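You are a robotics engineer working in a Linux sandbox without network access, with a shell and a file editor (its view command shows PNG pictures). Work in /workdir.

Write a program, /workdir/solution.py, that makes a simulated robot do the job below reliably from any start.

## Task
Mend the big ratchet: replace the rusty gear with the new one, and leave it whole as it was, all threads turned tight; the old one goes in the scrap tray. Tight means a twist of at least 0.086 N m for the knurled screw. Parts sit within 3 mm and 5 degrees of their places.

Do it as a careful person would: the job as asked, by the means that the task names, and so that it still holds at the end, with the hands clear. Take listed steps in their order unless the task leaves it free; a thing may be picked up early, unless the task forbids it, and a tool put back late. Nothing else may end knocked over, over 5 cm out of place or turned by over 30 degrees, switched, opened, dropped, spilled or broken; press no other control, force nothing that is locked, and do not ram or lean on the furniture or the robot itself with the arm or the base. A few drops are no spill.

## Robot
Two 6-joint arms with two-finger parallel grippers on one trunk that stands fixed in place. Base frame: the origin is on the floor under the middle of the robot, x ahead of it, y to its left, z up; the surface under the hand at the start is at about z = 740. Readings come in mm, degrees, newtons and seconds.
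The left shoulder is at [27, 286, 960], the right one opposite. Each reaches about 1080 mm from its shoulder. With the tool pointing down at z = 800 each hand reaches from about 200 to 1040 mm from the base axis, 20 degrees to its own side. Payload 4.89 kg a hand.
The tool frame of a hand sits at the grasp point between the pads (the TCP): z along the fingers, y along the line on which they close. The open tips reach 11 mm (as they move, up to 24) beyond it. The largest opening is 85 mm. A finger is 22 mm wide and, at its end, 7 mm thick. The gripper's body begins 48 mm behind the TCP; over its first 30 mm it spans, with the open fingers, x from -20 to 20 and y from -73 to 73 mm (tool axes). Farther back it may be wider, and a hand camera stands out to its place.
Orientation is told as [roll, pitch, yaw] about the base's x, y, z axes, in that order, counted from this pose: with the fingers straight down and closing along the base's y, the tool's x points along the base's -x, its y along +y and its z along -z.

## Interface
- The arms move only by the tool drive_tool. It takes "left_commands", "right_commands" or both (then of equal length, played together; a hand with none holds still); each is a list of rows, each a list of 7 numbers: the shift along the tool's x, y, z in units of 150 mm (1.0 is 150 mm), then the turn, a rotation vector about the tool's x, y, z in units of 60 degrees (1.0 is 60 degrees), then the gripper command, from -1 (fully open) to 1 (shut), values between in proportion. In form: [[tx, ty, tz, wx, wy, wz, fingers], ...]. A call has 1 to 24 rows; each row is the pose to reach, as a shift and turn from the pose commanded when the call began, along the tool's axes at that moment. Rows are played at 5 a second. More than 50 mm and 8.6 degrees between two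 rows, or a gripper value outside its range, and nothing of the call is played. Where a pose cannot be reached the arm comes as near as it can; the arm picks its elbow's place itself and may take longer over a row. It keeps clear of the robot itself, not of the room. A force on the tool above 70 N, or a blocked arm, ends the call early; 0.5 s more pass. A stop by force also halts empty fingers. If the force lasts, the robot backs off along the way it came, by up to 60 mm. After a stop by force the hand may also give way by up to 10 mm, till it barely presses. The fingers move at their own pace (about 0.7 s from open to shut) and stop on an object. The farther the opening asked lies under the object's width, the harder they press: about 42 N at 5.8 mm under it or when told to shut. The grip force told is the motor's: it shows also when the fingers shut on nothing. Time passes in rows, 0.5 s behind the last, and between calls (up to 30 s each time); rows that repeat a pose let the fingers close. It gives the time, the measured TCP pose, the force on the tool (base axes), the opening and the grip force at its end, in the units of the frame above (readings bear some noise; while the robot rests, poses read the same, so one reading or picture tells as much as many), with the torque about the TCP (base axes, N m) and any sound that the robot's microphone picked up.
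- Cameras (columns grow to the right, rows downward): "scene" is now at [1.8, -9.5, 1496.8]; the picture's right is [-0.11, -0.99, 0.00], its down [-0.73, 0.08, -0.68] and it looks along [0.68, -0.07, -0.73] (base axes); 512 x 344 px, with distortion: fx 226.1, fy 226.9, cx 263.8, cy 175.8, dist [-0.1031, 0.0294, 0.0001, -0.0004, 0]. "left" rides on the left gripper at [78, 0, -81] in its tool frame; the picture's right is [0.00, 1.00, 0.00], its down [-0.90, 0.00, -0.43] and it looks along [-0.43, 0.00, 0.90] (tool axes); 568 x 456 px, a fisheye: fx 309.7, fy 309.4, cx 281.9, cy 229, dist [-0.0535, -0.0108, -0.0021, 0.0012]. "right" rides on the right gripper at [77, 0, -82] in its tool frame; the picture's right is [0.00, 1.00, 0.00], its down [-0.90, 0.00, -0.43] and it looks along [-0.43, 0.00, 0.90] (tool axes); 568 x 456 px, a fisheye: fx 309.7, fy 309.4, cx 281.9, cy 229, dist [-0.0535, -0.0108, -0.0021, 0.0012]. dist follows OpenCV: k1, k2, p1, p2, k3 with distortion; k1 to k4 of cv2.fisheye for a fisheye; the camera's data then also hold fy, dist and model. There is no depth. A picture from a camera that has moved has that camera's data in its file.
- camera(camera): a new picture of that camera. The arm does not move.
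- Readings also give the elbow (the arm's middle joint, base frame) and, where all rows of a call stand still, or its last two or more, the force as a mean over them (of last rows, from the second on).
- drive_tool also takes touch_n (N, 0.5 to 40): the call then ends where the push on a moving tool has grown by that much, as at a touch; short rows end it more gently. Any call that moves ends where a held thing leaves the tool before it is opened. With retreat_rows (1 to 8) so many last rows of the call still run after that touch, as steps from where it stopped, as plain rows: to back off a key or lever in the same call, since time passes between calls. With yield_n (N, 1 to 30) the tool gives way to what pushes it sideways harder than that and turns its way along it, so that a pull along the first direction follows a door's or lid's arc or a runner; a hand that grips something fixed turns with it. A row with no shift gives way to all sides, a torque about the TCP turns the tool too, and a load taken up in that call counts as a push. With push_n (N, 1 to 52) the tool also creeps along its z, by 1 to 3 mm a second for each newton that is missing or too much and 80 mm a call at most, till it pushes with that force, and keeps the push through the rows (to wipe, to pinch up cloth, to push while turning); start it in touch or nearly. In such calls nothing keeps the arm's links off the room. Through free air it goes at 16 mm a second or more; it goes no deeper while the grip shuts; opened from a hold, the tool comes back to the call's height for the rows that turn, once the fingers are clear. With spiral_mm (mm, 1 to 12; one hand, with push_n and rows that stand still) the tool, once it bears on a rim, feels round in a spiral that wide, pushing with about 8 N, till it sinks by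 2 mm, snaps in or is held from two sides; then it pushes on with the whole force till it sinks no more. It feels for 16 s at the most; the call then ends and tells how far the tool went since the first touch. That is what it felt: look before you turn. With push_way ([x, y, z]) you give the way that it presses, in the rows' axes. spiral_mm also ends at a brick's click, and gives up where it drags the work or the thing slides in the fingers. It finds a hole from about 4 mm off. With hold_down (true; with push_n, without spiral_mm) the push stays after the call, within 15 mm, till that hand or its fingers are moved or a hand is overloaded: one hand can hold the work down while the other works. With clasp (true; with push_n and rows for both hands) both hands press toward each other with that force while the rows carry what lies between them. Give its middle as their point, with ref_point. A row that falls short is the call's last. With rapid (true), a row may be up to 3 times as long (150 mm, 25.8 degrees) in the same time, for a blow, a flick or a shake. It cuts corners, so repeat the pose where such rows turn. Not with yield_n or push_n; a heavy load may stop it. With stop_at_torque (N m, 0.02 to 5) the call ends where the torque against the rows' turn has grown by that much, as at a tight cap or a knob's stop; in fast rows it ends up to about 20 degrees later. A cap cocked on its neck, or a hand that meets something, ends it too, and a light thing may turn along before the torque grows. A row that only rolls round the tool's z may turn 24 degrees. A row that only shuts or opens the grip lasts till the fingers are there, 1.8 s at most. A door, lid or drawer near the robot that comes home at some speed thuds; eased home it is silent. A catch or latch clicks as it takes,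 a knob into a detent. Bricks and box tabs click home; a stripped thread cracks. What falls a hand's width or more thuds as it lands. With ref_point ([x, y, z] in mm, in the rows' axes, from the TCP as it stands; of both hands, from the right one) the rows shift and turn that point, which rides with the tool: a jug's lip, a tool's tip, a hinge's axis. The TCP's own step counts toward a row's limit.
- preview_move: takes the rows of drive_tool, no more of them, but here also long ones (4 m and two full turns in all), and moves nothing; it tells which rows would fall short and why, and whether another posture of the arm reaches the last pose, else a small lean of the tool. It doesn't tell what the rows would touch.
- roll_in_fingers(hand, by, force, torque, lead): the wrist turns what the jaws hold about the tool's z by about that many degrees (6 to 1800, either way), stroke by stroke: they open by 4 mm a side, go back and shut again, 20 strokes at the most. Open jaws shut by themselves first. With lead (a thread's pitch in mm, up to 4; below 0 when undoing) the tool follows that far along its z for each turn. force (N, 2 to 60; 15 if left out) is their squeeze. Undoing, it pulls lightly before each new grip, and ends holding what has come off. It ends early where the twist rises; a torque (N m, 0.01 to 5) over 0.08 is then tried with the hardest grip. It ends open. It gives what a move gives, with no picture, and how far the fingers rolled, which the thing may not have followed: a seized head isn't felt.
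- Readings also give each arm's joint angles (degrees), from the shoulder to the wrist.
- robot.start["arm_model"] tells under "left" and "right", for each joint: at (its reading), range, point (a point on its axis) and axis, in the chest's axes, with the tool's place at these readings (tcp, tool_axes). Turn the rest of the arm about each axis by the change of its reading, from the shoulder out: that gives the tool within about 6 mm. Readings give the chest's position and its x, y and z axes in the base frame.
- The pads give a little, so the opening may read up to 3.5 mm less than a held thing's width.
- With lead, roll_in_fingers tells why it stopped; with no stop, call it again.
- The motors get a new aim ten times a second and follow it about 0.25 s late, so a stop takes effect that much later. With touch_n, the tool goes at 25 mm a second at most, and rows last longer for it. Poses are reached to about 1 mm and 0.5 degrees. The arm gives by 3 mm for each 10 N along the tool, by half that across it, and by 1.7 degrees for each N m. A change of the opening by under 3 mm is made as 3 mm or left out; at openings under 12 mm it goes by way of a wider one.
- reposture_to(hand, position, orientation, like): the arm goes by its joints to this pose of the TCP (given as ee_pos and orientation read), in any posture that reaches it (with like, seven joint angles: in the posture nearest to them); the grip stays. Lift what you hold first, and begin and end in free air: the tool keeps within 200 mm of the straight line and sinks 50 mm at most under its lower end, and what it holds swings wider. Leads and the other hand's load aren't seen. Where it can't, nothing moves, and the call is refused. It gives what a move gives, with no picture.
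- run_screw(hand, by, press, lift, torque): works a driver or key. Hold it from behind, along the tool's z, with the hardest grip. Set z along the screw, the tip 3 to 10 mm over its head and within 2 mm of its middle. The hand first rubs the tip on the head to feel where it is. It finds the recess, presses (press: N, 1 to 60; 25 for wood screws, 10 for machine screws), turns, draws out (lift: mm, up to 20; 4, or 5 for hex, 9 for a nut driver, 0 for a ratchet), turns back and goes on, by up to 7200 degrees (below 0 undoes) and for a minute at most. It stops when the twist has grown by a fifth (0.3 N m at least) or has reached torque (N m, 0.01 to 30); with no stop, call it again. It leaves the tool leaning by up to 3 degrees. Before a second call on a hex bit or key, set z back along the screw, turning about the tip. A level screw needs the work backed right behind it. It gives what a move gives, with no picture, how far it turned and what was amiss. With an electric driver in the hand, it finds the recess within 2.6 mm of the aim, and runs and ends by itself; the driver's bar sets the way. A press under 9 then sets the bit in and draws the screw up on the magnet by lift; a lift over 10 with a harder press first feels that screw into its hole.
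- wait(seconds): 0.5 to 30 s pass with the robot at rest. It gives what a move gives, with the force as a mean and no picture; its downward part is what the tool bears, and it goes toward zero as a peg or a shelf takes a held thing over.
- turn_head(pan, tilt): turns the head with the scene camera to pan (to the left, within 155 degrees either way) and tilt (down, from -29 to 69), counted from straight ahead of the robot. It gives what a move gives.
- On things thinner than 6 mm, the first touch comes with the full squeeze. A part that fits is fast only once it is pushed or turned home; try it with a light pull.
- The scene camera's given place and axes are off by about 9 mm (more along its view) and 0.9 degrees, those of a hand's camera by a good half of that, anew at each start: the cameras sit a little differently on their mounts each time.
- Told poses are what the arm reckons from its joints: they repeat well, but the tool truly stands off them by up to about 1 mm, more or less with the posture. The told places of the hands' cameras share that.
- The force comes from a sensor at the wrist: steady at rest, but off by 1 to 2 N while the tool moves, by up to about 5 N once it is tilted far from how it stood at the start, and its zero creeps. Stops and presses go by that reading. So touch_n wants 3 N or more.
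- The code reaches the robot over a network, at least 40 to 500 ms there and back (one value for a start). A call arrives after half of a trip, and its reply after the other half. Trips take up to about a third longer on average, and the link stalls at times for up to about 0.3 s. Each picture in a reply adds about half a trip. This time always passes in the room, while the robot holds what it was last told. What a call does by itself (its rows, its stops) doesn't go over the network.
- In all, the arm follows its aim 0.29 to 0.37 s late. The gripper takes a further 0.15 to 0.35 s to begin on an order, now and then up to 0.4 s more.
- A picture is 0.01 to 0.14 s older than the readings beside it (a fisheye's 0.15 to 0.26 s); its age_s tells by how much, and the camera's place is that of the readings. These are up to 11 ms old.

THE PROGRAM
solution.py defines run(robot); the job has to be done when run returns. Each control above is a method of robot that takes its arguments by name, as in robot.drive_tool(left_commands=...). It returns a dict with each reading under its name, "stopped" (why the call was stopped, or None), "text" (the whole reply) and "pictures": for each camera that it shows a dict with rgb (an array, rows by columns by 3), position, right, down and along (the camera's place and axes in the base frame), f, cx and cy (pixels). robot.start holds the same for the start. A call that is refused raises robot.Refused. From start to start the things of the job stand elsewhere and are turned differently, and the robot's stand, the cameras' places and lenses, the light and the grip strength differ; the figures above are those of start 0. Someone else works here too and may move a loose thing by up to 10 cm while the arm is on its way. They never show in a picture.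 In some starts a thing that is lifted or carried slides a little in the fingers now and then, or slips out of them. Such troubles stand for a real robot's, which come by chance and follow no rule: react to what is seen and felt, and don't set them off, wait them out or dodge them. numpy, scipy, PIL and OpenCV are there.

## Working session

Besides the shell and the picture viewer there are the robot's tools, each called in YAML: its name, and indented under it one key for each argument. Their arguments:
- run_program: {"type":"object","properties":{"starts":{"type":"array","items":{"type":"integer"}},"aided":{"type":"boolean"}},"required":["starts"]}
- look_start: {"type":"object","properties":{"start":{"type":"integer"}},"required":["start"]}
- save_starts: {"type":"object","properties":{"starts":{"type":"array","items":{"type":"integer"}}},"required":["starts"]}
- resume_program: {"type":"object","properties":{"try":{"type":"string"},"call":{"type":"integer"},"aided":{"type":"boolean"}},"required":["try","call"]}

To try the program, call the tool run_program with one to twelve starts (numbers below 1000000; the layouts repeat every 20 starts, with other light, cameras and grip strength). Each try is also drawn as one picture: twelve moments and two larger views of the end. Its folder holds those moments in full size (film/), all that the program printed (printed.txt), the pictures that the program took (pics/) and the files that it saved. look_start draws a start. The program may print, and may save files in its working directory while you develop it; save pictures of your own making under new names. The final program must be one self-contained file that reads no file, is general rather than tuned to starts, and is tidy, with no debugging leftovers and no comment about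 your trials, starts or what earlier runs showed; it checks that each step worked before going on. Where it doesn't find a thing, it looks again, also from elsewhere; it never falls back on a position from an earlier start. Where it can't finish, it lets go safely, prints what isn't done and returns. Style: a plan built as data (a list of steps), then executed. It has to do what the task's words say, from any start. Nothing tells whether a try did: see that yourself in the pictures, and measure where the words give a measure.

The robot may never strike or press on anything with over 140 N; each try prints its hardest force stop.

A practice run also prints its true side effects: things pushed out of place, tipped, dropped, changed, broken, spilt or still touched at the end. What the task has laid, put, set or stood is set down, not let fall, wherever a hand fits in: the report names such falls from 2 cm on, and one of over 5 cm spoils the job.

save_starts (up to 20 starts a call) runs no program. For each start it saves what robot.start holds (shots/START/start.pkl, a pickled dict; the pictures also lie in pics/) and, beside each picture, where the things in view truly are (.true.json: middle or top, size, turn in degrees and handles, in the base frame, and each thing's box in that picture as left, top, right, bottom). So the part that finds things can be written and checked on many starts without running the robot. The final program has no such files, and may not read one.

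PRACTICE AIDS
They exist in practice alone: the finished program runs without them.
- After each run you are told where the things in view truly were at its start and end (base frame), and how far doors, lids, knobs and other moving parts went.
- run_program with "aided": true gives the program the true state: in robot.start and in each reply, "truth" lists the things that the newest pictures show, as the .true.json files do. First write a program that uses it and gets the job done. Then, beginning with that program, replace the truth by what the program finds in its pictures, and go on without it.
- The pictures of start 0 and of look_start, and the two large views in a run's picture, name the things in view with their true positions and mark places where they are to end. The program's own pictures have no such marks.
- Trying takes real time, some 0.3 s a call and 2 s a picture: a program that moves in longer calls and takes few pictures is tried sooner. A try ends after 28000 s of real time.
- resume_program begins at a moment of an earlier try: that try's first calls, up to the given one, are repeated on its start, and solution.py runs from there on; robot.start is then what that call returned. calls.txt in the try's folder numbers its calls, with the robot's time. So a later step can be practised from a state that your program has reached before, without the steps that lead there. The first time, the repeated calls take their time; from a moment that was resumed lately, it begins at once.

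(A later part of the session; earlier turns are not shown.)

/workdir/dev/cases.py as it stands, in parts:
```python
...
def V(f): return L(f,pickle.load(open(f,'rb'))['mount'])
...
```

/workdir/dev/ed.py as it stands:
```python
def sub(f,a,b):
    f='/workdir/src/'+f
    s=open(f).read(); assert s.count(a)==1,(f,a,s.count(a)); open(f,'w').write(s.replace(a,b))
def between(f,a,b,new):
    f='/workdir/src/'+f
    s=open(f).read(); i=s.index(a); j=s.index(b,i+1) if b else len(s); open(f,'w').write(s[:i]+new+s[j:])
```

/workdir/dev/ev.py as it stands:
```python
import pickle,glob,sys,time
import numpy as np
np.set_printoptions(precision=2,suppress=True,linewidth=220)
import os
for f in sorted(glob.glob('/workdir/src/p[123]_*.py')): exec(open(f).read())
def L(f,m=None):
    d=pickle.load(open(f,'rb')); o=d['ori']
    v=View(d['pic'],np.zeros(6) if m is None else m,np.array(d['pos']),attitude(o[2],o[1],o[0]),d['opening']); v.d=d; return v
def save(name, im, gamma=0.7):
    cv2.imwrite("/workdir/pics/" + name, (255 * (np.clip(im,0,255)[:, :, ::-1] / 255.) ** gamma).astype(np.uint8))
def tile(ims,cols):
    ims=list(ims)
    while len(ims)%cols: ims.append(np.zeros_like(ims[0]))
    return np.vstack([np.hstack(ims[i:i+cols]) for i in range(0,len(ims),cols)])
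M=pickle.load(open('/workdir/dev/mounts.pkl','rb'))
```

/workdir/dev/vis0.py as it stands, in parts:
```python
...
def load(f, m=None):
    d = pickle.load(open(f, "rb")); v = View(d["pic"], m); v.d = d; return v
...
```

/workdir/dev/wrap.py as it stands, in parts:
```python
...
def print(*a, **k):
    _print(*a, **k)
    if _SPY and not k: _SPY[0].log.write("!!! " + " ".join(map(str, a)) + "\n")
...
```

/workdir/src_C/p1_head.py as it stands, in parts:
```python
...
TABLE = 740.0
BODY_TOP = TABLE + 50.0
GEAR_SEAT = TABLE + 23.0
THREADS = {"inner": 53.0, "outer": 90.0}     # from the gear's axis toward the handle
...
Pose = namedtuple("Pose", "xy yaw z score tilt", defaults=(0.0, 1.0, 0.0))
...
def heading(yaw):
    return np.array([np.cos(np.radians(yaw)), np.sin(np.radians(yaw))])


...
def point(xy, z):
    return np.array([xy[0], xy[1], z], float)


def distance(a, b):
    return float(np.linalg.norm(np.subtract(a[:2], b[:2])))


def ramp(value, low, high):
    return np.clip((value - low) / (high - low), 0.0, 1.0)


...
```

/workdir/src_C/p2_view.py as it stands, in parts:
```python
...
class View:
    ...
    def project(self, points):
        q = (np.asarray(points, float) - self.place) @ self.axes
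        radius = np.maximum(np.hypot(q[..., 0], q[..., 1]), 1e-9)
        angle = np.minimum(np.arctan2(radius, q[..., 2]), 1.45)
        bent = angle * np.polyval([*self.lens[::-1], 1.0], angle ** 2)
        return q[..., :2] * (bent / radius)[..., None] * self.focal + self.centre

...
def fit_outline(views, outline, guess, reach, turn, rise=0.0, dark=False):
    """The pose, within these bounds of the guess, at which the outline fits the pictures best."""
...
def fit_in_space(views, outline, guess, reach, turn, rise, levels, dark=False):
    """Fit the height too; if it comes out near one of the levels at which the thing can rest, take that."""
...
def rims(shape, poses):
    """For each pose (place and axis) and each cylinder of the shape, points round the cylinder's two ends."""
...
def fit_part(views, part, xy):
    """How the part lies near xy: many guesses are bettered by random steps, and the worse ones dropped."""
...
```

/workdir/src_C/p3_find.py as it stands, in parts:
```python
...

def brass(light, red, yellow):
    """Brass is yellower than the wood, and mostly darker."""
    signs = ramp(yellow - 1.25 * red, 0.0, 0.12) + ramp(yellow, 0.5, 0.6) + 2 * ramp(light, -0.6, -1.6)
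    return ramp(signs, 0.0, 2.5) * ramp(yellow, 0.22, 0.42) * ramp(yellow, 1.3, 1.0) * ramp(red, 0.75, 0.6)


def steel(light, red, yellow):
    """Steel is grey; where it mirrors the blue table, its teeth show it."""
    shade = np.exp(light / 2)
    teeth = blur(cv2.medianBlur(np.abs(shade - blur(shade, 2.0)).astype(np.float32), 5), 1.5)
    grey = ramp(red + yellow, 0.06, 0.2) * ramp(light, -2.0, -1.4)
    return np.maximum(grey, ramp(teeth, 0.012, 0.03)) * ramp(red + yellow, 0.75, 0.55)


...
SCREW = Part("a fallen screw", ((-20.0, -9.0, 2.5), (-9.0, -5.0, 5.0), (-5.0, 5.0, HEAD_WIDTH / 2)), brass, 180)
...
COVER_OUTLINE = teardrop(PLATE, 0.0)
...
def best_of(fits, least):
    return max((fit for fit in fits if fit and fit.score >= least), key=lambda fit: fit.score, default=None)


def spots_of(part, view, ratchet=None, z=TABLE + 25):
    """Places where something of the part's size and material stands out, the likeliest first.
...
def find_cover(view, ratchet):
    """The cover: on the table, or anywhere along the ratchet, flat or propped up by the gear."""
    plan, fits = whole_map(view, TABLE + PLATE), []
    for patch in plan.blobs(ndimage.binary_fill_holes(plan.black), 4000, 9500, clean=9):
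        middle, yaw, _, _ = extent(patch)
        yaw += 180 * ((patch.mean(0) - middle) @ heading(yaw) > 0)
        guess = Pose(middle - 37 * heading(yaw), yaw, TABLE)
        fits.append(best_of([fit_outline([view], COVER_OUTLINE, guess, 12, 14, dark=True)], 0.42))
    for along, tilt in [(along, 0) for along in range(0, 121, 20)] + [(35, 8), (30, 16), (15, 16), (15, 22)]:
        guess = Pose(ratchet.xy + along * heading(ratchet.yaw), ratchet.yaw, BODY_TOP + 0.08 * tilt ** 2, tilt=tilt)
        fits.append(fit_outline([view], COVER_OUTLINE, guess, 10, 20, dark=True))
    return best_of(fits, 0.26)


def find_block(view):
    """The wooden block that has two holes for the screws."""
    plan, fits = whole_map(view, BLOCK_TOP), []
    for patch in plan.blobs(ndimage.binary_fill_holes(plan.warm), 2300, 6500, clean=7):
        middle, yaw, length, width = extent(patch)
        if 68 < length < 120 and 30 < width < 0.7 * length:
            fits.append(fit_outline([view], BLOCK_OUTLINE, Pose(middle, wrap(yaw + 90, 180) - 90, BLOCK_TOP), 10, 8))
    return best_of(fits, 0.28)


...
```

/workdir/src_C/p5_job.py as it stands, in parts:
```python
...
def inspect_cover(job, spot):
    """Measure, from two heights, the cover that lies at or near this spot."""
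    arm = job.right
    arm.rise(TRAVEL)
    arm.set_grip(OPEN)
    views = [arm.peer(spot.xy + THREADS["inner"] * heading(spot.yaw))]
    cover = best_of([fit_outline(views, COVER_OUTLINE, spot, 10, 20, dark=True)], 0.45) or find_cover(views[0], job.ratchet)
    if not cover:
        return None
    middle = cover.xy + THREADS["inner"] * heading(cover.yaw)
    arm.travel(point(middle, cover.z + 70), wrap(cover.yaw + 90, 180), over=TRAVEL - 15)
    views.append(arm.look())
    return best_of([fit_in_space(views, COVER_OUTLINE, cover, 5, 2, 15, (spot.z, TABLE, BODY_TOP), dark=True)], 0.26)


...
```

View /workdir/pics/m.png

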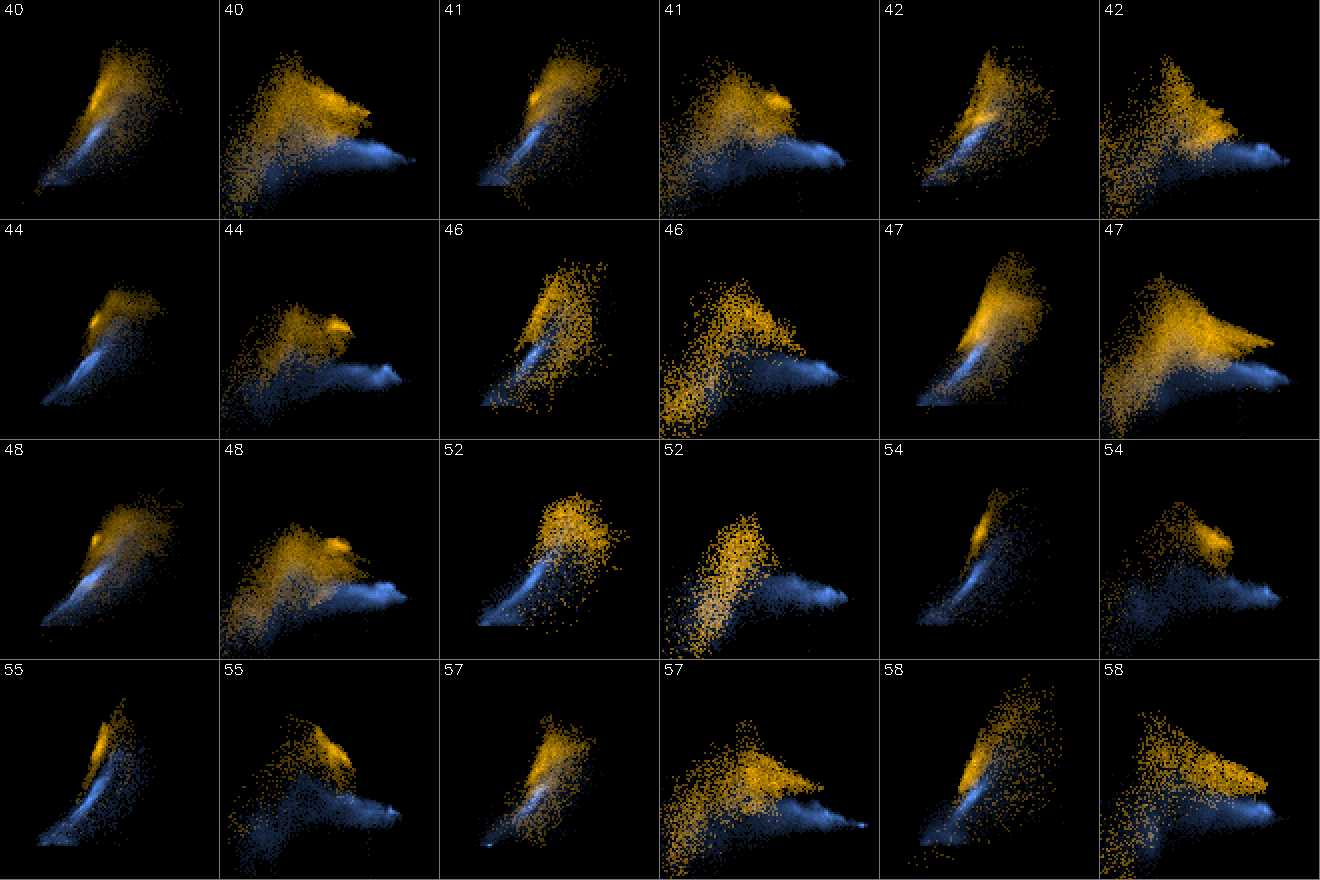

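```bash
cd /workdir/dev; cat > bd3.py <<'E'
from ev import *
D=pickle.load(open('bd2.pkl','rb')); rng=np.random.default_rng(0)
B=np.vstack([b[rng.integers(len(b),size=3000)] for b,w in D.values()]); W=np.vstack([w[rng.integers(len(w),size=3000)] for b,w in D.values()])
dark=W[:,0]<-0.7
print('now: brass %.2f wood %.2f darkwood %.2f'%(brass(*B.T).mean(),brass(*W.T).mean(),brass(*W[dark].T).mean()), dark.mean())
def fit(feat,wd):
    X=np.vstack([feat(*B.T).T,feat(*W.T).T]); y=np.r_[np.ones(len(B)),np.zeros(len(W))]; wt=np.r_[np.ones(len(B)),np.where(dark,wd,1.)]
    f=lambda w:(wt*np.logaddexp(0,-(2*y-1)*(X@w))).mean()
    w=optimize.minimize(f,np.zeros(X.shape[1])).x; p=1/(1+np.exp(-X@w))
    print(w,'loss %.3f brass %.2f wood %.2f darkwood %.2f'%(f(w),p[:len(B)].mean(),p[len(B):].mean(),p[len(B):][dark].mean()))
    print('   per start',[(k,round((1/(1+np.exp(-w@feat(*b.T)))).mean(),2),round((1/(1+np.exp(-w@feat(*x.T)))).mean(),2)) for k,(b,x) in D.items()].__repr__().replace('np.float64','').replace('(','').replace(')',''))
for wd in (1,2):
  fit(lambda l,r,y:np.array([l*0+1,l,r,y]),wd)
  fit(lambda l,r,y:np.array([l*0+1,l,r,y,l*l]),wd)
  fit(lambda l,r,y:np.array([l*0+1,l,r,y,l*l,l*r,l*y]),wd)
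  fit(lambda l,r,y:np.array([l*0+1,l,r,y,l*l,l*r,l*y,r*r,r*y,y*y]),wd)
E
python3 bd3.py
```

```text
now: brass 0.93 wood 0.22 darkwood 0.58 0.2941944444444444
[ -8.2   -2.46 -17.83  22.47] loss 0.228 brass 0.87 wood 0.13 darkwood 0.37
   per start ['40', 0.88, 0.14, '41', 0.91, 0.14, '42', 0.77, 0.11, '44', 0.93, 0.11, '46', 0.82, 0.13, '47', 0.85, 0.13, '48', 0.86, 0.1, '52', 0.86, 0.15, '54', 0.95, 0.14, '55', 0.96, 0.19, '57', 0.81, 0.11, '58', 0.76, 0.15]
[ -8.22  -0.09 -20.56  26.26   0.93] loss 0.221 brass 0.87 wood 0.13 darkwood 0.33
   per start ['40', 0.89, 0.13, '41', 0.92, 0.13, '42', 0.76, 0.1, '44', 0.93, 0.1, '46', 0.85, 0.13, '47', 0.86, 0.12, '48', 0.85, 0.1, '52', 0.86, 0.14, '54', 0.96, 0.14, '55', 0.97, 0.17, '57', 0.82, 0.11, '58', 0.79, 0.14]
[ -6.44  -1.82 -86.92  68.58  -0.39 -37.53  25.52] loss 0.161 brass 0.90 wood 0.10 darkwood 0.29
   per start ['40', 0.92, 0.1, '41', 0.94, 0.1, '42', 0.78, 0.07, '44', 0.96, 0.07, '46', 0.89, 0.09, '47', 0.91, 0.09, '48', 0.87, 0.07, '52', 0.85, 0.11, '54', 0.98, 0.1, '55', 0.98, 0.15, '57', 0.85, 0.07, '58', 0.92, 0.11]
[  -4.08   -2.96 -136.08   93.62   -0.41  -39.48   28.93   51.07   -1.51  -14.65] loss 0.156 brass 0.91 wood 0.09 darkwood 0.28
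   per start ['40', 0.92, 0.09, '41', 0.94, 0.1, '42', 0.79, 0.07, '44', 0.95, 0.07, '46', 0.89, 0.09, '47', 0.91, 0.09, '48', 0.87, 0.06, '52', 0.88, 0.11, '54', 0.98, 0.1, '55', 0.98, 0.15, '57', 0.84, 0.07, '58', 0.93, 0.11]
[ -7.67  -1.96 -16.83  20.88] loss 0.317 brass 0.81 wood 0.11 darkwood 0.28
   per start ['40', 0.83, 0.11, '41', 0.87, 0.11, '42', 0.68, 0.09, '44', 0.88, 0.09, '46', 0.75, 0.1, '47', 0.79, 0.11, '48', 0.79, 0.08, '52', 0.79, 0.11, '54', 0.92, 0.11, '55', 0.94, 0.15, '57', 0.74, 0.09, '58', 0.71, 0.12]
[ -7.58   0.82 -19.39  24.78   1.06] loss 0.304 brass 0.82 wood 0.11 darkwood 0.25
   per start ['40', 0.84, 0.11, '41', 0.88, 0.11, '42', 0.67, 0.09, '44', 0.89, 0.08, '46', 0.78, 0.11, '47', 0.81, 0.1, '48', 0.79, 0.08, '52', 0.79, 0.11, '54', 0.93, 0.11, '55', 0.95, 0.14, '57', 0.75, 0.09, '58', 0.75, 0.12]
[ -5.53  -0.31 -83.    64.79  -0.08 -35.86  23.79] loss 0.228 brass 0.86 wood 0.07 darkwood 0.22
   per start ['40', 0.88, 0.08, '41', 0.9, 0.08, '42', 0.71, 0.06, '44', 0.93, 0.05, '46', 0.83, 0.07, '47', 0.86, 0.07, '48', 0.82, 0.05, '52', 0.77, 0.08, '54', 0.97, 0.08, '55', 0.98, 0.12, '57', 0.78, 0.05, '58', 0.89, 0.09]
[  -3.26   -1.53 -129.53   87.71   -0.02  -35.31   25.9    63.18  -17.58   -8.35] loss 0.221 brass 0.87 wood 0.07 darkwood 0.21
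   per start ['40', 0.88, 0.07, '41', 0.9, 0.08, '42', 0.72, 0.05, '44', 0.92, 0.05, '46', 0.83, 0.07, '47', 0.86, 0.07, '48', 0.82, 0.05, '52', 0.82, 0.08, '54', 0.98, 0.08, '55', 0.98, 0.12, '57', 0.77, 0.05, '58', 0.9, 0.08]
```

```bash
cd /workdir/dev; cat > bd4.py <<'E'
from fp import *
def warm(l,r,y): return ramp(y, 0.22, 0.42) * ramp(y, 1.3, 1.0) * ramp(r, 0.75, 0.6)
def m1(l,r,y): return ramp((y-1.3*r-0.07)*np.maximum(l+2.6,0),-0.1,0.08)*warm(l,r,y)
def m2(l,r,y): return ramp(y-1.1*r-0.08*l,0.16,0.3)*warm(l,r,y)
def m3(l,r,y): return ramp(y-0.8*r-0.11*l,0.28,0.44)*warm(l,r,y)
def m4(l,r,y): return np.maximum(ramp(y-1.3*r,0.03,0.12),ramp(l,-1.2,-2.2))*warm(l,r,y)
MS=dict(old=brass,m1=m1,m2=m2,m3=m3,m4=m4)
def job4(a):
    (fs,p0,t),m=a; cv2.setNumThreads(1); vs=[V(f) for f in fs]; part=SCREW._replace(material=MS[m]); kn=vs[-1].d['known']
    xy=vs[1].tcp[:2]
    sp=[s.xy for s in spots_of(part,vs[0],Pose(np.array(kn['gear block'][:2])+(125,130),-90.)) if distance(s.xy,xy)<30]
    if sp: xy=min(sp,key=lambda s:distance(s,xy))
    p=fit_part(vs,part,xy)
    ax=point(np.sin(np.radians(p.tilt))*heading(p.yaw),np.cos(np.radians(p.tilt))); mid=point(p.xy,p.z)-7.5*ax
    return p.score,bool(sp),distance(t,mid),abs(mid[2]-t[2]),abs(p.tilt-t[4]),p
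if __name__=='__main__':
    res=pickle.load(open('bd.pkl','rb'))
    out={}
    for m in sys.argv[1:]:
        o=out[m]=Pool(2).map(job4,[(r,m) for r in res])
        T=[x for x,r in zip(o,res) if distance(r[2],V(r[0][1]).tcp)<14]; F=[x for x,r in zip(o,res) if x[2]>18]
        print(m,'true n',len(T),'nospot',sum(not x[1] for x in T),'badpose',sum(x[2]>3.5 or x[3]>3.5 or x[4]>15 for x in T),np.sort([x[0] for x in T])[:14],'median %.2f'%np.median([x[0] for x in T]))
        print('   false n',len(F),'spot',sum(x[1] for x in F),np.sort([x[0] for x in F if x[1]])[::-1][:14],flush=True)
    pickle.dump(out,open('bd4.pkl','wb'))
E
timeout 570 python3 bd4.py old m1 m2
```

```text
old true n 50 nospot 0 badpose 19 [0.77 0.77 0.93 0.94 0.96 1.   1.   1.05 1.07 1.14 1.25 1.28 1.31 1.34] median 1.39
   false n 75 spot 75 [1.18 1.18 1.17 1.17 1.17 1.15 1.14 1.06 0.97 0.96 0.96 0.95 0.95 0.95]
m1 true n 50 nospot 2 badpose 14 [0.75 0.79 0.81 0.88 0.92 1.06 1.06 1.12 1.14 1.15 1.15 1.16 1.17 1.18] median 1.32
   false n 76 spot 35 [0.92 0.9  0.88 0.87 0.86 0.85 0.84 0.84 0.83 0.82 0.81 0.81 0.8  0.8 ]
m2 true n 50 nospot 3 badpose 20 [0.74 0.75 0.8  0.97 1.   1.01 1.16 1.17 1.19 1.21 1.21 1.23 1.23 1.24] median 1.36
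   false n 76 spot 45 [1.07 1.06 1.05 1.03 1.01 1.01 0.97 0.97 0.9  0.9  0.89 0.89 0.88 0.88]
```

```bash
cd /workdir/dev; cat > bd5.py <<'E'
from bd4 import *
res=pickle.load(open('bd.pkl','rb')); o=pickle.load(open('bd4.pkl','rb'))[sys.argv[1]]; ims=[]
for x,r in zip(o,res):
    if distance(r[2],V(r[0][1]).tcp)<14 and (x[0]<1.05 or x[2]>3.5 or x[3]>3.5 or x[4]>15 or not x[1]):
        p=x[5]; ax=point(np.sin(np.radians(p.tilt))*heading(p.yaw),np.cos(np.radians(p.tilt)))
        print(r[0][0][-22:],r[2],'%.2f spot %d dxy %.1f dz %.1f dt %.0f'%x[:5])
        for v in map(V,r[0]):
            im=cv2.resize(v.rgb,None,fx=2,fy=2,interpolation=cv2.INTER_CUBIC)
            for s in v.project(rims(SCREW.shape,np.r_[p.xy,p.z,ax][None]))[0]: cv2.polylines(im,[cv2.convexHull(((s*2+.5)*16).astype(np.int32))],True,(0,255,0),1,cv2.LINE_AA,4)
            im=cv2.resize(cv2.getRectSubPix(im,(200,200),tuple(map(float,v.project(np.array(r[2][:3],float))*2)))[::-1,::-1],(150,150),interpolation=cv2.INTER_AREA)
            cv2.putText(im,'%s %.2f'%(r[0][0].split('start')[1][:8],p.score),(3,12),0,0.4,(255,255,0)); ims.append(im)
save('m.png',tile(ims,9))
E
python3 bd5.py m1
```

```text
s/021_start40/v167.pkl (730.0, -212.0, 799.0, 6.0, 2) 1.12 spot 1 dxy 2.5 dz 15.7 dt 156
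s/021_start40/v176.pkl (729.0, -249.0, 806.0, 62.0, 0) 1.40 spot 1 dxy 5.2 dz 1.9 dt 32
s/021_start52/v166.pkl (726.0, -171.0, 798.0, -19.0, 121) 1.46 spot 1 dxy 7.5 dz 12.3 dt 94
s/021_start54/v164.pkl (680.0, -11.0, 799.0, 5.0, 2) 1.17 spot 1 dxy 1.1 dz 14.8 dt 159
s/021_start55/v171.pkl (780.0, -160.0, 799.0, 10.0, 2) 1.06 spot 0 dxy 4.7 dz 3.0 dt 28
s/021_start55/v180.pkl (780.0, -198.0, 806.0, 4.0, 0) 1.37 spot 1 dxy 2.8 dz 1.4 dt 17
s/027_start40/v919.pkl (731.0, -247.0, 802.0, -1.0, 90) 1.26 spot 1 dxy 3.4 dz 6.8 dt 53
s/027_start41/v211.pkl (695.0, -171.0, 747.0, -124.0, 67) 0.75 spot 1 dxy 22.4 dz 11.6 dt 31
/027_start41/v1863.pkl (695.0, -171.0, 747.0, -124.0, 67) 0.92 spot 1 dxy 21.8 dz 12.8 dt 41
/027_start41/v2299.pkl (695.0, -171.0, 747.0, -124.0, 67) 0.88 spot 1 dxy 22.8 dz 17.8 dt 79
/027_start47/v5872.pkl (639.0, -106.0, 802.0, 10.0, 90) 0.79 spot 1 dxy 13.6 dz 9.6 dt 10
/027_start47/v5943.pkl (639.0, -106.0, 802.0, 10.0, 90) 0.81 spot 0 dxy 21.0 dz 2.7 dt 3
/027_start47/v6435.pkl (639.0, -109.0, 802.0, 11.0, 87) 1.06 spot 1 dxy 7.5 dz 7.0 dt 73
s/027_start48/v325.pkl (730.0, -127.0, 794.0, -171.0, 92) 1.45 spot 1 dxy 3.2 dz 5.9 dt 48
```

View /workdir/pics/m.png

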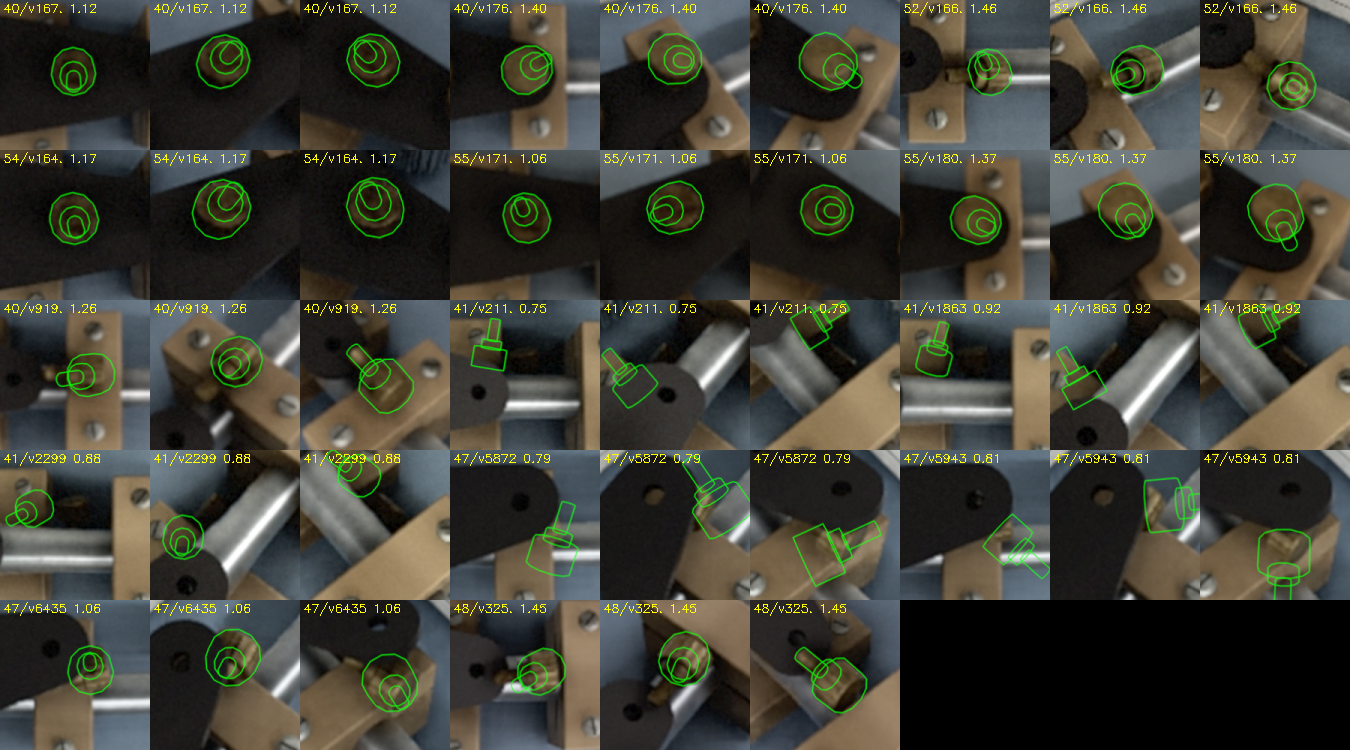

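```bash
cd /workdir/dev; cat ed.py; cat cv1.py; grep -h "fit fit_in_space n151" ../runs/02[2-5]*/log.txt | awk '{print $NF}' | sort -n | awk '{a[NR]=$1} END{print NR, a[1],a[2],a[3],a[5],a[10],a[int(NR/4)],a[int(NR/2)],a[NR]}'
```

```text
def sub(f,a,b):
    f='/workdir/src/'+f
    s=open(f).read(); assert s.count(a)==1,(f,a,s.count(a)); open(f,'w').write(s.replace(a,b))
def between(f,a,b,new):
    f='/workdir/src/'+f
    s=open(f).read(); i=s.index(a); j=s.index(b,i+1) if b else len(s); open(f,'w').write(s[:i]+new+s[j:])
from cases import *
cs=[c for c in cases('021')+cases('020') if 'cover' in c[1] and c[2][2]>780]
ims=[]
for run,n,t,fs,kn in cs:
    vs=[V(f) for f in fs[1:]]
    G=np.array(kn['rusty gear'][:2]); 
    t0=time.time()
    fits=[fit_outline(vs[:1],COVER_OUTLINE,Pose(G+a*heading(-90),-90.,BODY_TOP),10,20,dark=True) for a in range(0,121,20)]
    b=best_of(fits,0); t1=time.time()
    print(run,np.array(t[:2])-G,t[2:],'|',' '.join('%.2f'%f.score for f in fits),b.xy-G,'%.1fs'%(t1-t0))
    for s in (0,7,14,21):
        t0=time.time()
        f=fit_outline(vs[:2],sloped(COVER_OUTLINE,s),b._replace(z=b.z+s),10,3,15,dark=True)
        print('     ',s,f.xy-G,'%.1f z%.1f %.2f %.1fs'%(f.yaw,f.z,f.score,time.time()-t0))
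    if t[4]>3 : ims+= [v.rgb[::-1,::-1] for v in vs[:2]]
save('m.png',tile(ims,2))
216 0.37 0.38 0.38 0.39 0.40 0.45 0.51 0.59
```

```bash
cd /workdir/dev; cat > cv2.py.tmp <<'E'
E
rm cv2.py.tmp; cat > cv3.py <<'E'
from cases import *
from multiprocessing import Pool
def pairs():
    out=[]
    for run,n,t,fs,kn in pickle.load(open('cs021.pkl','rb')):
        if 'cover' in n and t[2]>780: out.append((fs[1:3],t,np.array(kn['gear block'][:2])+(125,130)))
    for d in sorted(f[:-8] for f in glob.glob('/workdir/runs/*/log.txt') if f[14:17]>='025'):
        seen=[]; last=None
        for l in open(d+'/log.txt'):
            m=re.match(r'(\d+) \S+ (\S*inspect_cover\S*) r camera ',l)
            if not m: continue
            f=d+'/v%03d.pkl'%int(m.group(1)); kn=pickle.load(open(f,'rb'))['known']; t=kn['ratchet cover']; G=np.array(kn['gear block'][:2])+(125,130)
            if m.group(2).endswith('peer'):
                if last and last[1] not in seen: out.append(last); seen.append(last[1])
                last=([f],t,G)
            else:
                if t not in seen and (t[4]>3 or d[-11:-8]=='025'): out.append((last[0]+[f],t,G)); seen.append(t)
                last=None
    return out
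def job(a):
    fs,t,G=a; cv2.setNumThreads(1); vs=[V(f) for f in fs]; R=Pose(G.astype(float),-90.,BODY_TOP); t0=time.time()
    c=find_cover(vs[0],R); t1=time.time()
    s='%s along %.0f across %.0f z%d y%d t%d |'%(fs[0][-22:-4],G[1]-t[1]-37,t[0]-G[0],*t[2:])
    F=lambda c:' along %.1f across %.1f z%.1f y%.0f t%.0f s%.2f'%(G[1]-c.xy[1]-37+(37*np.cos(np.radians(c.tilt))+7*np.sin(np.radians(c.tilt)))*-heading(c.yaw)[1],c.xy[0]-G[0]+37*heading(c.yaw)[0],c.z+7-37*np.sin(np.radians(c.tilt)),c.yaw,c.tilt,c.score)
    if not c: return s+' none'
    s+=F(c)+' %.1fs |'%(t1-t0)
    if len(vs)>1:
        c=fit_cover(vs,c,(TABLE,BODY_TOP)); s+=(F(c) if c else 'none')+' %.1fs'%(time.time()-t1)
    return s
if __name__=='__main__':
    for s in Pool(2).imap(job,pairs()): print(s,flush=True)
E
python3 - <<'E'
import sys; sys.path.insert(0,'/workdir/dev')
from ed import *
between('p3_find.py','def brass','def steel','''def brass(light, red, yellow):
    """Brass is yellower than the wood; in deep shade the two look alike."""
    yellower = ramp((yellow - 1.3 * red - 0.07) * np.maximum(light + 2.6, 0), -0.1, 0.08)
    return yellower * ramp(yellow, 0.22, 0.42) * ramp(yellow, 1.3, 1.0) * ramp(red, 0.75, 0.6)


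''')
between('p3_find.py','    for along, tilt in [(along, 0)','def find_block','''    flat = [(along, 0) for along in range(0, 121, 20)]
    for along, tilt in flat + [(along, tilt) for along in (15, 35) for tilt in (8, 14, 18, 22)]:
        z = BODY_TOP + (BODY_END - along) * np.tan(np.radians(tilt))
        guess = Pose(ratchet.xy + along * heading(ratchet.yaw), ratchet.yaw, z, tilt=tilt)
        fits.append(fit_outline([view], COVER_OUTLINE, guess, 10, 20, dark=True))
    return best_of(fits, 0.26)


def fit_cover(views, guess, levels):
    """The cover's pose near the guess; unless it plainly lies flat, its slope is fitted too."""
    def fit(tilt):
        z = guess.z + THREADS["inner"] * np.radians(tilt - guess.tilt)
        return fit_in_space(views, COVER_OUTLINE, guess._replace(z=z, tilt=tilt), 5, 2, 15, levels, dark=True)

    best = fit(guess.tilt)
    if best.tilt or best.score < 0.42:
        best = max([best, *map(fit, range(-18, 25, 6))], key=lambda cover: cover.score + 0.02 * (cover.tilt == 0))
    return best_of([best], 0.26)


''')
sub('p1_head.py','BODY_TOP = TABLE + 50.0\n','BODY_TOP, BODY_END = TABLE + 50.0, 108.0\n')
sub('p5_job.py','''    return best_of([fit_in_space(views, COVER_OUTLINE, cover, 5, 2, 15, (spot.z, TABLE, BODY_TOP), dark=True)], 0.26)''','''    return fit_cover(views, cover, (spot.z, TABLE, BODY_TOP))''')
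sub('p5_job.py','1.23)','1.02)')
E
timeout 570 python3 cv3.py
```

```text
s/021_start40/v158 along 68 across 0 z799 y-90 t2 | along 69.2 across -0.0 z797.0 y-90 t0 s0.38 1.9s | along 68.9 across 0.3 z797.0 y-89 t0 s0.37 11.0s
s/021_start41/v165 along 67 across 0 z799 y-90 t2 | along 68.5 across 0.6 z797.0 y-90 t0 s0.38 1.9s | along 68.3 across 0.9 z797.0 y-90 t0 s0.34 11.0s
s/021_start42/v151 along 47 across -1 z797 y-89 t0 | along 45.8 across -0.5 z797.0 y-89 t0 s0.35 1.7s | along 45.9 across -0.4 z797.0 y-89 t0 s0.37 10.7s
s/021_start44/v156 along 68 across 0 z799 y-90 t2 | along 68.7 across -0.4 z797.0 y-91 t0 s0.39 1.9s | along 68.7 across -0.2 z797.0 y-91 t0 s0.38 10.7s
s/021_start46/v150 along 48 across 1 z797 y-90 t0 | along 47.6 across 1.0 z797.0 y-90 t0 s0.36 1.7s | along 47.4 across 0.9 z797.0 y-90 t0 s0.35 10.8s
s/021_start47/v148 along 41 across 0 z801 y-89 t8 | along 40.0 across 0.8 z802.1 y-89 t8 s0.37 1.8s | along 39.1 across 0.7 z800.6 y-90 t6 s0.38 9.8s
s/021_start48/v156 along 68 across 0 z799 y-90 t2 | along 68.1 across 0.3 z797.0 y-89 t0 s0.43 1.8s | along 67.8 across 0.6 z797.0 y-89 t0 s0.40 10.7s
s/021_start52/v148 along 64 across 3 z799 y-91 t2 | along 64.3 across 3.4 z797.0 y-90 t0 s0.41 1.7s | along 64.1 across 3.7 z797.0 y-90 t0 s0.35 10.6s
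s/021_start54/v155 along 68 across 0 z799 y-90 t2 | along 67.7 across 0.9 z797.0 y-90 t0 s0.38 1.7s | along 67.7 across 1.1 z797.0 y-89 t0 s0.34 10.5s
s/021_start55/v162 along 64 across -10 z799 y-90 t2 | along 65.7 across -8.8 z797.0 y-89 t0 s0.39 1.8s | along 65.3 across -8.7 z797.0 y-88 t0 s0.38 10.7s
s/021_start57/v149 along 32 across 0 z813 y-90 t19 | along 32.1 across -0.0 z812.6 y-89 t22 s0.37 1.7s | along 31.4 across -0.1 z812.1 y-90 t18 s0.41 9.5s
s/021_start58/v156 along 44 across 0 z797 y-89 t0 | along 45.1 across -0.3 z797.0 y-89 t0 s0.35 1.7s | along 45.0 across -0.4 z797.0 y-89 t0 s0.36 10.8s
s/025_start65/v032 along 0 across 0 z797 y-90 t0 | along -0.3 across 0.3 z797.0 y-90 t0 s0.57 1.8s | along -0.3 across 0.1 z797.0 y-90 t0 s0.54 1.3s
s/025_start65/v145 along 93 across 0 z800 y-90 t3 | along 93.8 across 0.2 z797.0 y-90 t0 s0.48 1.9s | along 91.3 across -0.3 z800.9 y-91 t-6 s0.42 10.8s
s/025_start72/v032 along 0 across 0 z797 y-90 t0 | along 0.3 across 0.8 z797.0 y-90 t0 s0.59 1.9s | along 0.3 across 0.9 z797.0 y-90 t0 s0.54 1.2s
s/025_start72/v168 along 94 across 0 z800 y-90 t3 | along 95.7 across 0.8 z797.0 y-90 t0 s0.49 1.7s | along 92.9 across 0.3 z800.9 y-91 t-6 s0.43 10.9s
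s/025_start72/v283 along -1 across 0 z797 y-90 t0 | along -0.5 across 0.5 z797.0 y-91 t0 s0.56 1.9s | along -0.5 across 0.6 z797.0 y-91 t0 s0.53 1.3s
s/026_start41/v144 along 37 across -1 z812 y-91 t18 | along 37.4 across 0.3 z809.3 y-91 t18 s0.34 1.9s | along 37.4 across 0.2 z811.6 y-90 t18 s0.38 10.0s
s/026_start41/v159 along 40 across 0 z801 y-90 t8 | along 39.1 across 0.7 z802.1 y-90 t8 s0.36 1.8s | along 38.6 across 1.0 z800.3 y-90 t8 s0.40 10.1s
s/026_start47/v144 along 17 across 1 z815 y-90 t20 | along 16.4 across 1.3 z815.8 y-90 t18 s0.49 1.9s | along 15.7 across 1.3 z814.5 y-90 t18 s0.44 10.3s
s/026_start47/v159 along 20 across 1 z815 y-90 t21 | along 19.5 across 1.0 z815.8 y-90 t18 s0.49 1.9s | along 18.5 across 1.1 z814.0 y-91 t18 s0.44 9.9s
s/026_start47/v174 along 23 across 1 z814 y-91 t20 | along 22.4 across 1.2 z815.8 y-90 t18 s0.46 1.9s | along 21.4 across 1.2 z814.3 y-91 t18 s0.42 9.9s
s/026_start47/v190 along 27 across 1 z814 y-91 t20 | along 27.0 across 0.9 z812.6 y-91 t22 s0.42 1.9s | along 25.6 across 1.1 z813.4 y-91 t18 s0.41 9.6s
s/027_start40/v156 along 40 across 0 z801 y-90 t8 | along 39.7 across 0.6 z802.1 y-90 t8 s0.33 1.7s | along 39.4 across 0.8 z800.0 y-90 t8 s0.39 10.0s
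s/027_start40/v839 along 40 across 1 z801 y-91 t8 | along 39.6 across 1.7 z802.1 y-91 t8 s0.34 1.7s | along 38.6 across 1.6 z800.9 y-92 t6 s0.39 9.8s
/027_start40/v1488 along 94 across 0 z811 y-90 t13 | along 95.6 across 1.0 z797.0 y-90 t0 s0.32 1.8s | along 93.9 across 0.6 z810.4 y-90 t-12 s0.50 10.2s
/027_start40/v2369 along 86 across -1 z810 y-92 t12 | along 87.7 across -0.0 z797.0 y-93 t0 s0.34 1.7s | along 85.6 across -0.5 z809.8 y-93 t-12 s0.48 10.0s
/027_start40/v3082 along 76 across -2 z809 y-96 t10 | along 77.5 across -1.3 z797.0 y-96 t0 s0.38 1.7s | along 74.4 across -1.9 z808.6 y-97 t-12 s0.46 10.2s
/027_start40/v3787 along 69 across -1 z808 y-97 t10 | along 70.9 across 0.2 z797.0 y-98 t0 s0.34 1.8s | along 71.1 across -0.1 z806.7 y-96 t-6 s0.41 10.4s
s/027_start41/v151 along 25 across 0 z814 y-89 t20 | along 25.6 across 1.0 z812.6 y-89 t22 s0.38 1.9s | along 25.6 across 0.9 z814.1 y-88 t22 s0.39 9.5s
s/027_start41/v806 along 22 across 0 z815 y-89 t20 | along 22.1 across 0.5 z815.8 y-90 t18 s0.45 1.9s | along 21.0 across 0.6 z814.2 y-90 t18 s0.43 9.7s
s/027_start42/v157 along 4 across 0 z817 y-90 t18 | along 2.8 across 0.4 z815.8 y-90 t18 s0.54 1.7s | along 3.0 across 0.4 z817.3 y-89 t18 s0.46 10.0s
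s/027_start42/v204 along 3 across 0 z817 y-90 t18 | along 1.5 across 0.7 z815.8 y-90 t18 s0.54 1.8s | along 2.0 across 0.5 z817.2 y-90 t18 s0.45 10.2s
s/027_start42/v221 along 16 across 4 z816 y-86 t20 | along 14.3 across 4.4 z815.8 y-86 t18 s0.48 1.9s | along 14.0 across 4.4 z814.8 y-86 t18 s0.42 10.0s
s/027_start47/v154 along 40 across 0 z801 y-90 t8 | along 39.4 across 0.5 z802.1 y-89 t8 s0.36 1.9s | along 39.4 across 0.5 z800.8 y-89 t8 s0.40 10.0s
s/027_start47/v960 along 39 across 0 z801 y-89 t8 | along 37.9 across 0.1 z802.1 y-89 t8 s0.41 1.8s | along 38.0 across 0.1 z801.2 y-89 t8 s0.42 9.6s
/027_start47/v1778 along 39 across 0 z801 y-90 t8 | along 38.5 across 0.1 z802.1 y-89 t8 s0.41 1.7s | along 38.5 across 0.1 z800.9 y-89 t8 s0.42 9.7s
/027_start47/v3352 along 40 across 0 z801 y-89 t8 | along 39.0 across 0.1 z802.1 y-89 t8 s0.39 1.7s | along 39.4 across 0.1 z801.0 y-89 t8 s0.42 9.4s
/027_start47/v4117 along 93 across 0 z811 y-91 t13 | along 93.9 across -0.7 z797.0 y-92 t0 s0.33 1.7s | along 93.3 across -0.1 z811.0 y-91 t-12 s0.50 9.7s
/027_start47/v5007 along 82 across 3 z809 y-87 t11 | along 82.6 across 3.8 z797.0 y-87 t0 s0.36 1.7s | along 81.0 across 3.3 z809.3 y-87 t-12 s0.52 9.8s
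/027_start47/v5818 along 77 across 7 z808 y-80 t10 | along 76.8 across 9.4 z797.0 y-76 t0 s0.37 1.8s | along 75.1 across 6.9 z808.5 y-79 t-12 s0.49 10.1s
/027_start47/v6416 along 72 across 7 z808 y-78 t9 | along 72.0 across 8.9 z797.0 y-75 t0 s0.36 1.8s | along 72.7 across 7.9 z806.0 y-76 t-6 s0.45 10.1s
s/027_start48/v156 along 34 across 1 z813 y-89 t19 | along 33.7 across 1.3 z812.6 y-89 t22 s0.35 1.9s |
s/027_start48/v445 along 32 across 1 z813 y-89 t19 | along 31.7 across 1.2 z812.6 y-88 t22 s0.38 1.9s | along 30.2 across 1.1 z813.2 y-88 t18 s0.39 9.5s
```

```bash
cd /workdir; python3 dev/lg.py 027_start48 325 420 | grep -v "camera\|survey\|let_go" | cut -c1-200 | head -70
```

```text
      fit_part a fallen screw: 731.6 -134.1 792.7 yaw -105 tilt 22 score 1.36 |   [screw1 614 -219 761 y45 t0] [screw2 730 -127 794 y-171 t92] 
      fit find_head n26: 614.67 -218.17 yaw 0.00 z 774.0 score 0.58
      fit find_head n26: 619.68 -262.69 yaw 0.00 z 774.0 score 0.18
339 right_part>pick_up r 12 p[732.4,-134.0,840.3] o0,0,74 F0,0,1 op29.5/0.1
340 pick_up>reach_down r 1 p[731.5,-133.9,834.5] o0,-0,74 F1,0,1 op29.5/0.1
341 pick_up>reach_down r 5{touch_n: 8.0} p[732.0,-133.6,818.1] o0,-0,74 F-1,1,2 op29.5/0.0 TOUCH 
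344 right_part>pick_up r 12 p[731.6,-133.8,839.9] o0,0,-16 F1,0,1 op32.8/0.1
345 pick_up>reach_down r 1 p[731.9,-133.7,834.0] o0,0,-16 F0,0,1 op32.3/0.2
346 pick_up>reach_down r 6{touch_n: 8.0} p[731.2,-134.1,819.2] o0,0,-16 F0,0,1 op32.8/0.1 TOUCH [screw2 730 -129 793 y-171 t90]
349 right_part>pick_up r 7 p[731.3,-134.2,840.2] o0,0,-66 F0,0,1 op32.3/0.1
350 pick_up>reach_down r 1 p[731.3,-134.1,834.3] o0,0,-66 F0,0,1 op32.3/0.1
351 pick_up>reach_down r 5{touch_n: 8.0} p[731.2,-133.9,817.9] o0,0,-66 F0,0,2 op32.8/0.1 TOUCH 
354 right_part>pick_up r 13 p[731.4,-133.9,840.2] o0,0,34 F0,0,1 op32.8/0.1
355 pick_up>reach_down r 1 p[731.2,-134.2,834.8] o0,-0,34 F0,0,1 op32.3/0.0
356 pick_up>reach_down r 5{touch_n: 8.0} p[731.2,-134.1,817.9] o0,-0,34 F-1,1,3 op32.3/0.1 TOUCH [screw2 731 -129 793 y-172 t90]
!!! Trying to gather the screws: a fallen screw cannot be taken where it lies
      fit find_head n26: 733.69 -73.87 yaw 0.00 z 837.2 score 0.09
      fit find_head n26: 728.89 -115.37 yaw 0.00 z 837.2 score 0.34
      fit find_head n26: 614.88 -218.31 yaw 0.00 z 774.0 score 0.58
      fit find_head n26: 618.31 -264.93 yaw 0.00 z 774.0 score 0.17
      fit_part a fallen screw: 732.5 -136.6 792.2 yaw -80 tilt 98 score 1.38 |   [screw1 614 -219 761 y45 t0] [screw2 731 -129 793 y-172 t90] 
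381 right_part>pick_up r 12 p[733.4,-136.3,840.7] o0,0,-80 F1,0,1 op30.0/0.1
382 pick_up>reach_down r 1 p[732.4,-136.1,834.0] o0,0,-80 F0,0,1 op30.0/0.0
383 pick_up>reach_down r 6{touch_n: 8.0} p[732.4,-137.0,818.2] o0,0,-80 F1,1,2 op30.0/0.1 TOUCH 
386 right_part>pick_up r 12 p[731.4,-129.9,839.5] o-0,0,10 F0,0,1 op39.2/0.1
387 pick_up>reach_down r 1 p[731.6,-130.0,832.4] o-0,-0,10 F0,0,1 op39.2/0.1
388 pick_up>reach_down r 5{touch_n: 8.0} p[731.6,-130.0,817.7] o0,-0,10 F0,-0,3 op39.2/0.2 TOUCH [cover 732 -59 813 y-89 t19] [screw2 731 -130 793 y-173 t90]
391 right_part>pick_up r 7 p[734.4,-134.7,839.5] o0,-0,-40 F1,1,1 op36.0/0.0
392 pick_up>reach_down r 1 p[734.3,-134.8,833.7] o0,-0,-40 F0,0,1 op36.0/0.1
393 pick_up>reach_down r 6{touch_n: 8.0} p[734.9,-134.5,817.7] o-0,-0,-40 F-0,0,2 op36.4/0.1 TOUCH 
396 right_part>pick_up r 13 p[729.8,-135.1,839.3] o-0,-0,60 F1,0,1 op36.0/0.0
397 pick_up>reach_down r 1 p[730.9,-136.0,833.0] o-0,-0,60 F1,0,1 op36.0/0.0
398 pick_up>reach_down r 6{touch_n: 8.0} p[730.6,-134.8,817.6] o-0,-0,60 F-0,0,2 op36.0/0.0 TOUCH 
!!! Trying to gather the screws: a fallen screw cannot be taken where it lies
      fit find_head n26: 734.37 -76.79 yaw 0.00 z 837.2 score 0.09
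      fit find_head n26: 728.97 -114.84 yaw 0.00 z 837.2 score 0.35
      fit find_head n26: 614.62 -218.33 yaw 0.00 z 774.0 score 0.57
      fit find_head n26: 617.75 -265.18 yaw 0.00 z 774.0 score 0.17
      fit_part a fallen screw: 732.4 -136.5 790.9 yaw -80 tilt 100 score 1.38 |   [screw1 614 -219 761 y45 t0] [screw2 730 -130 793 y-173 t90] 
```

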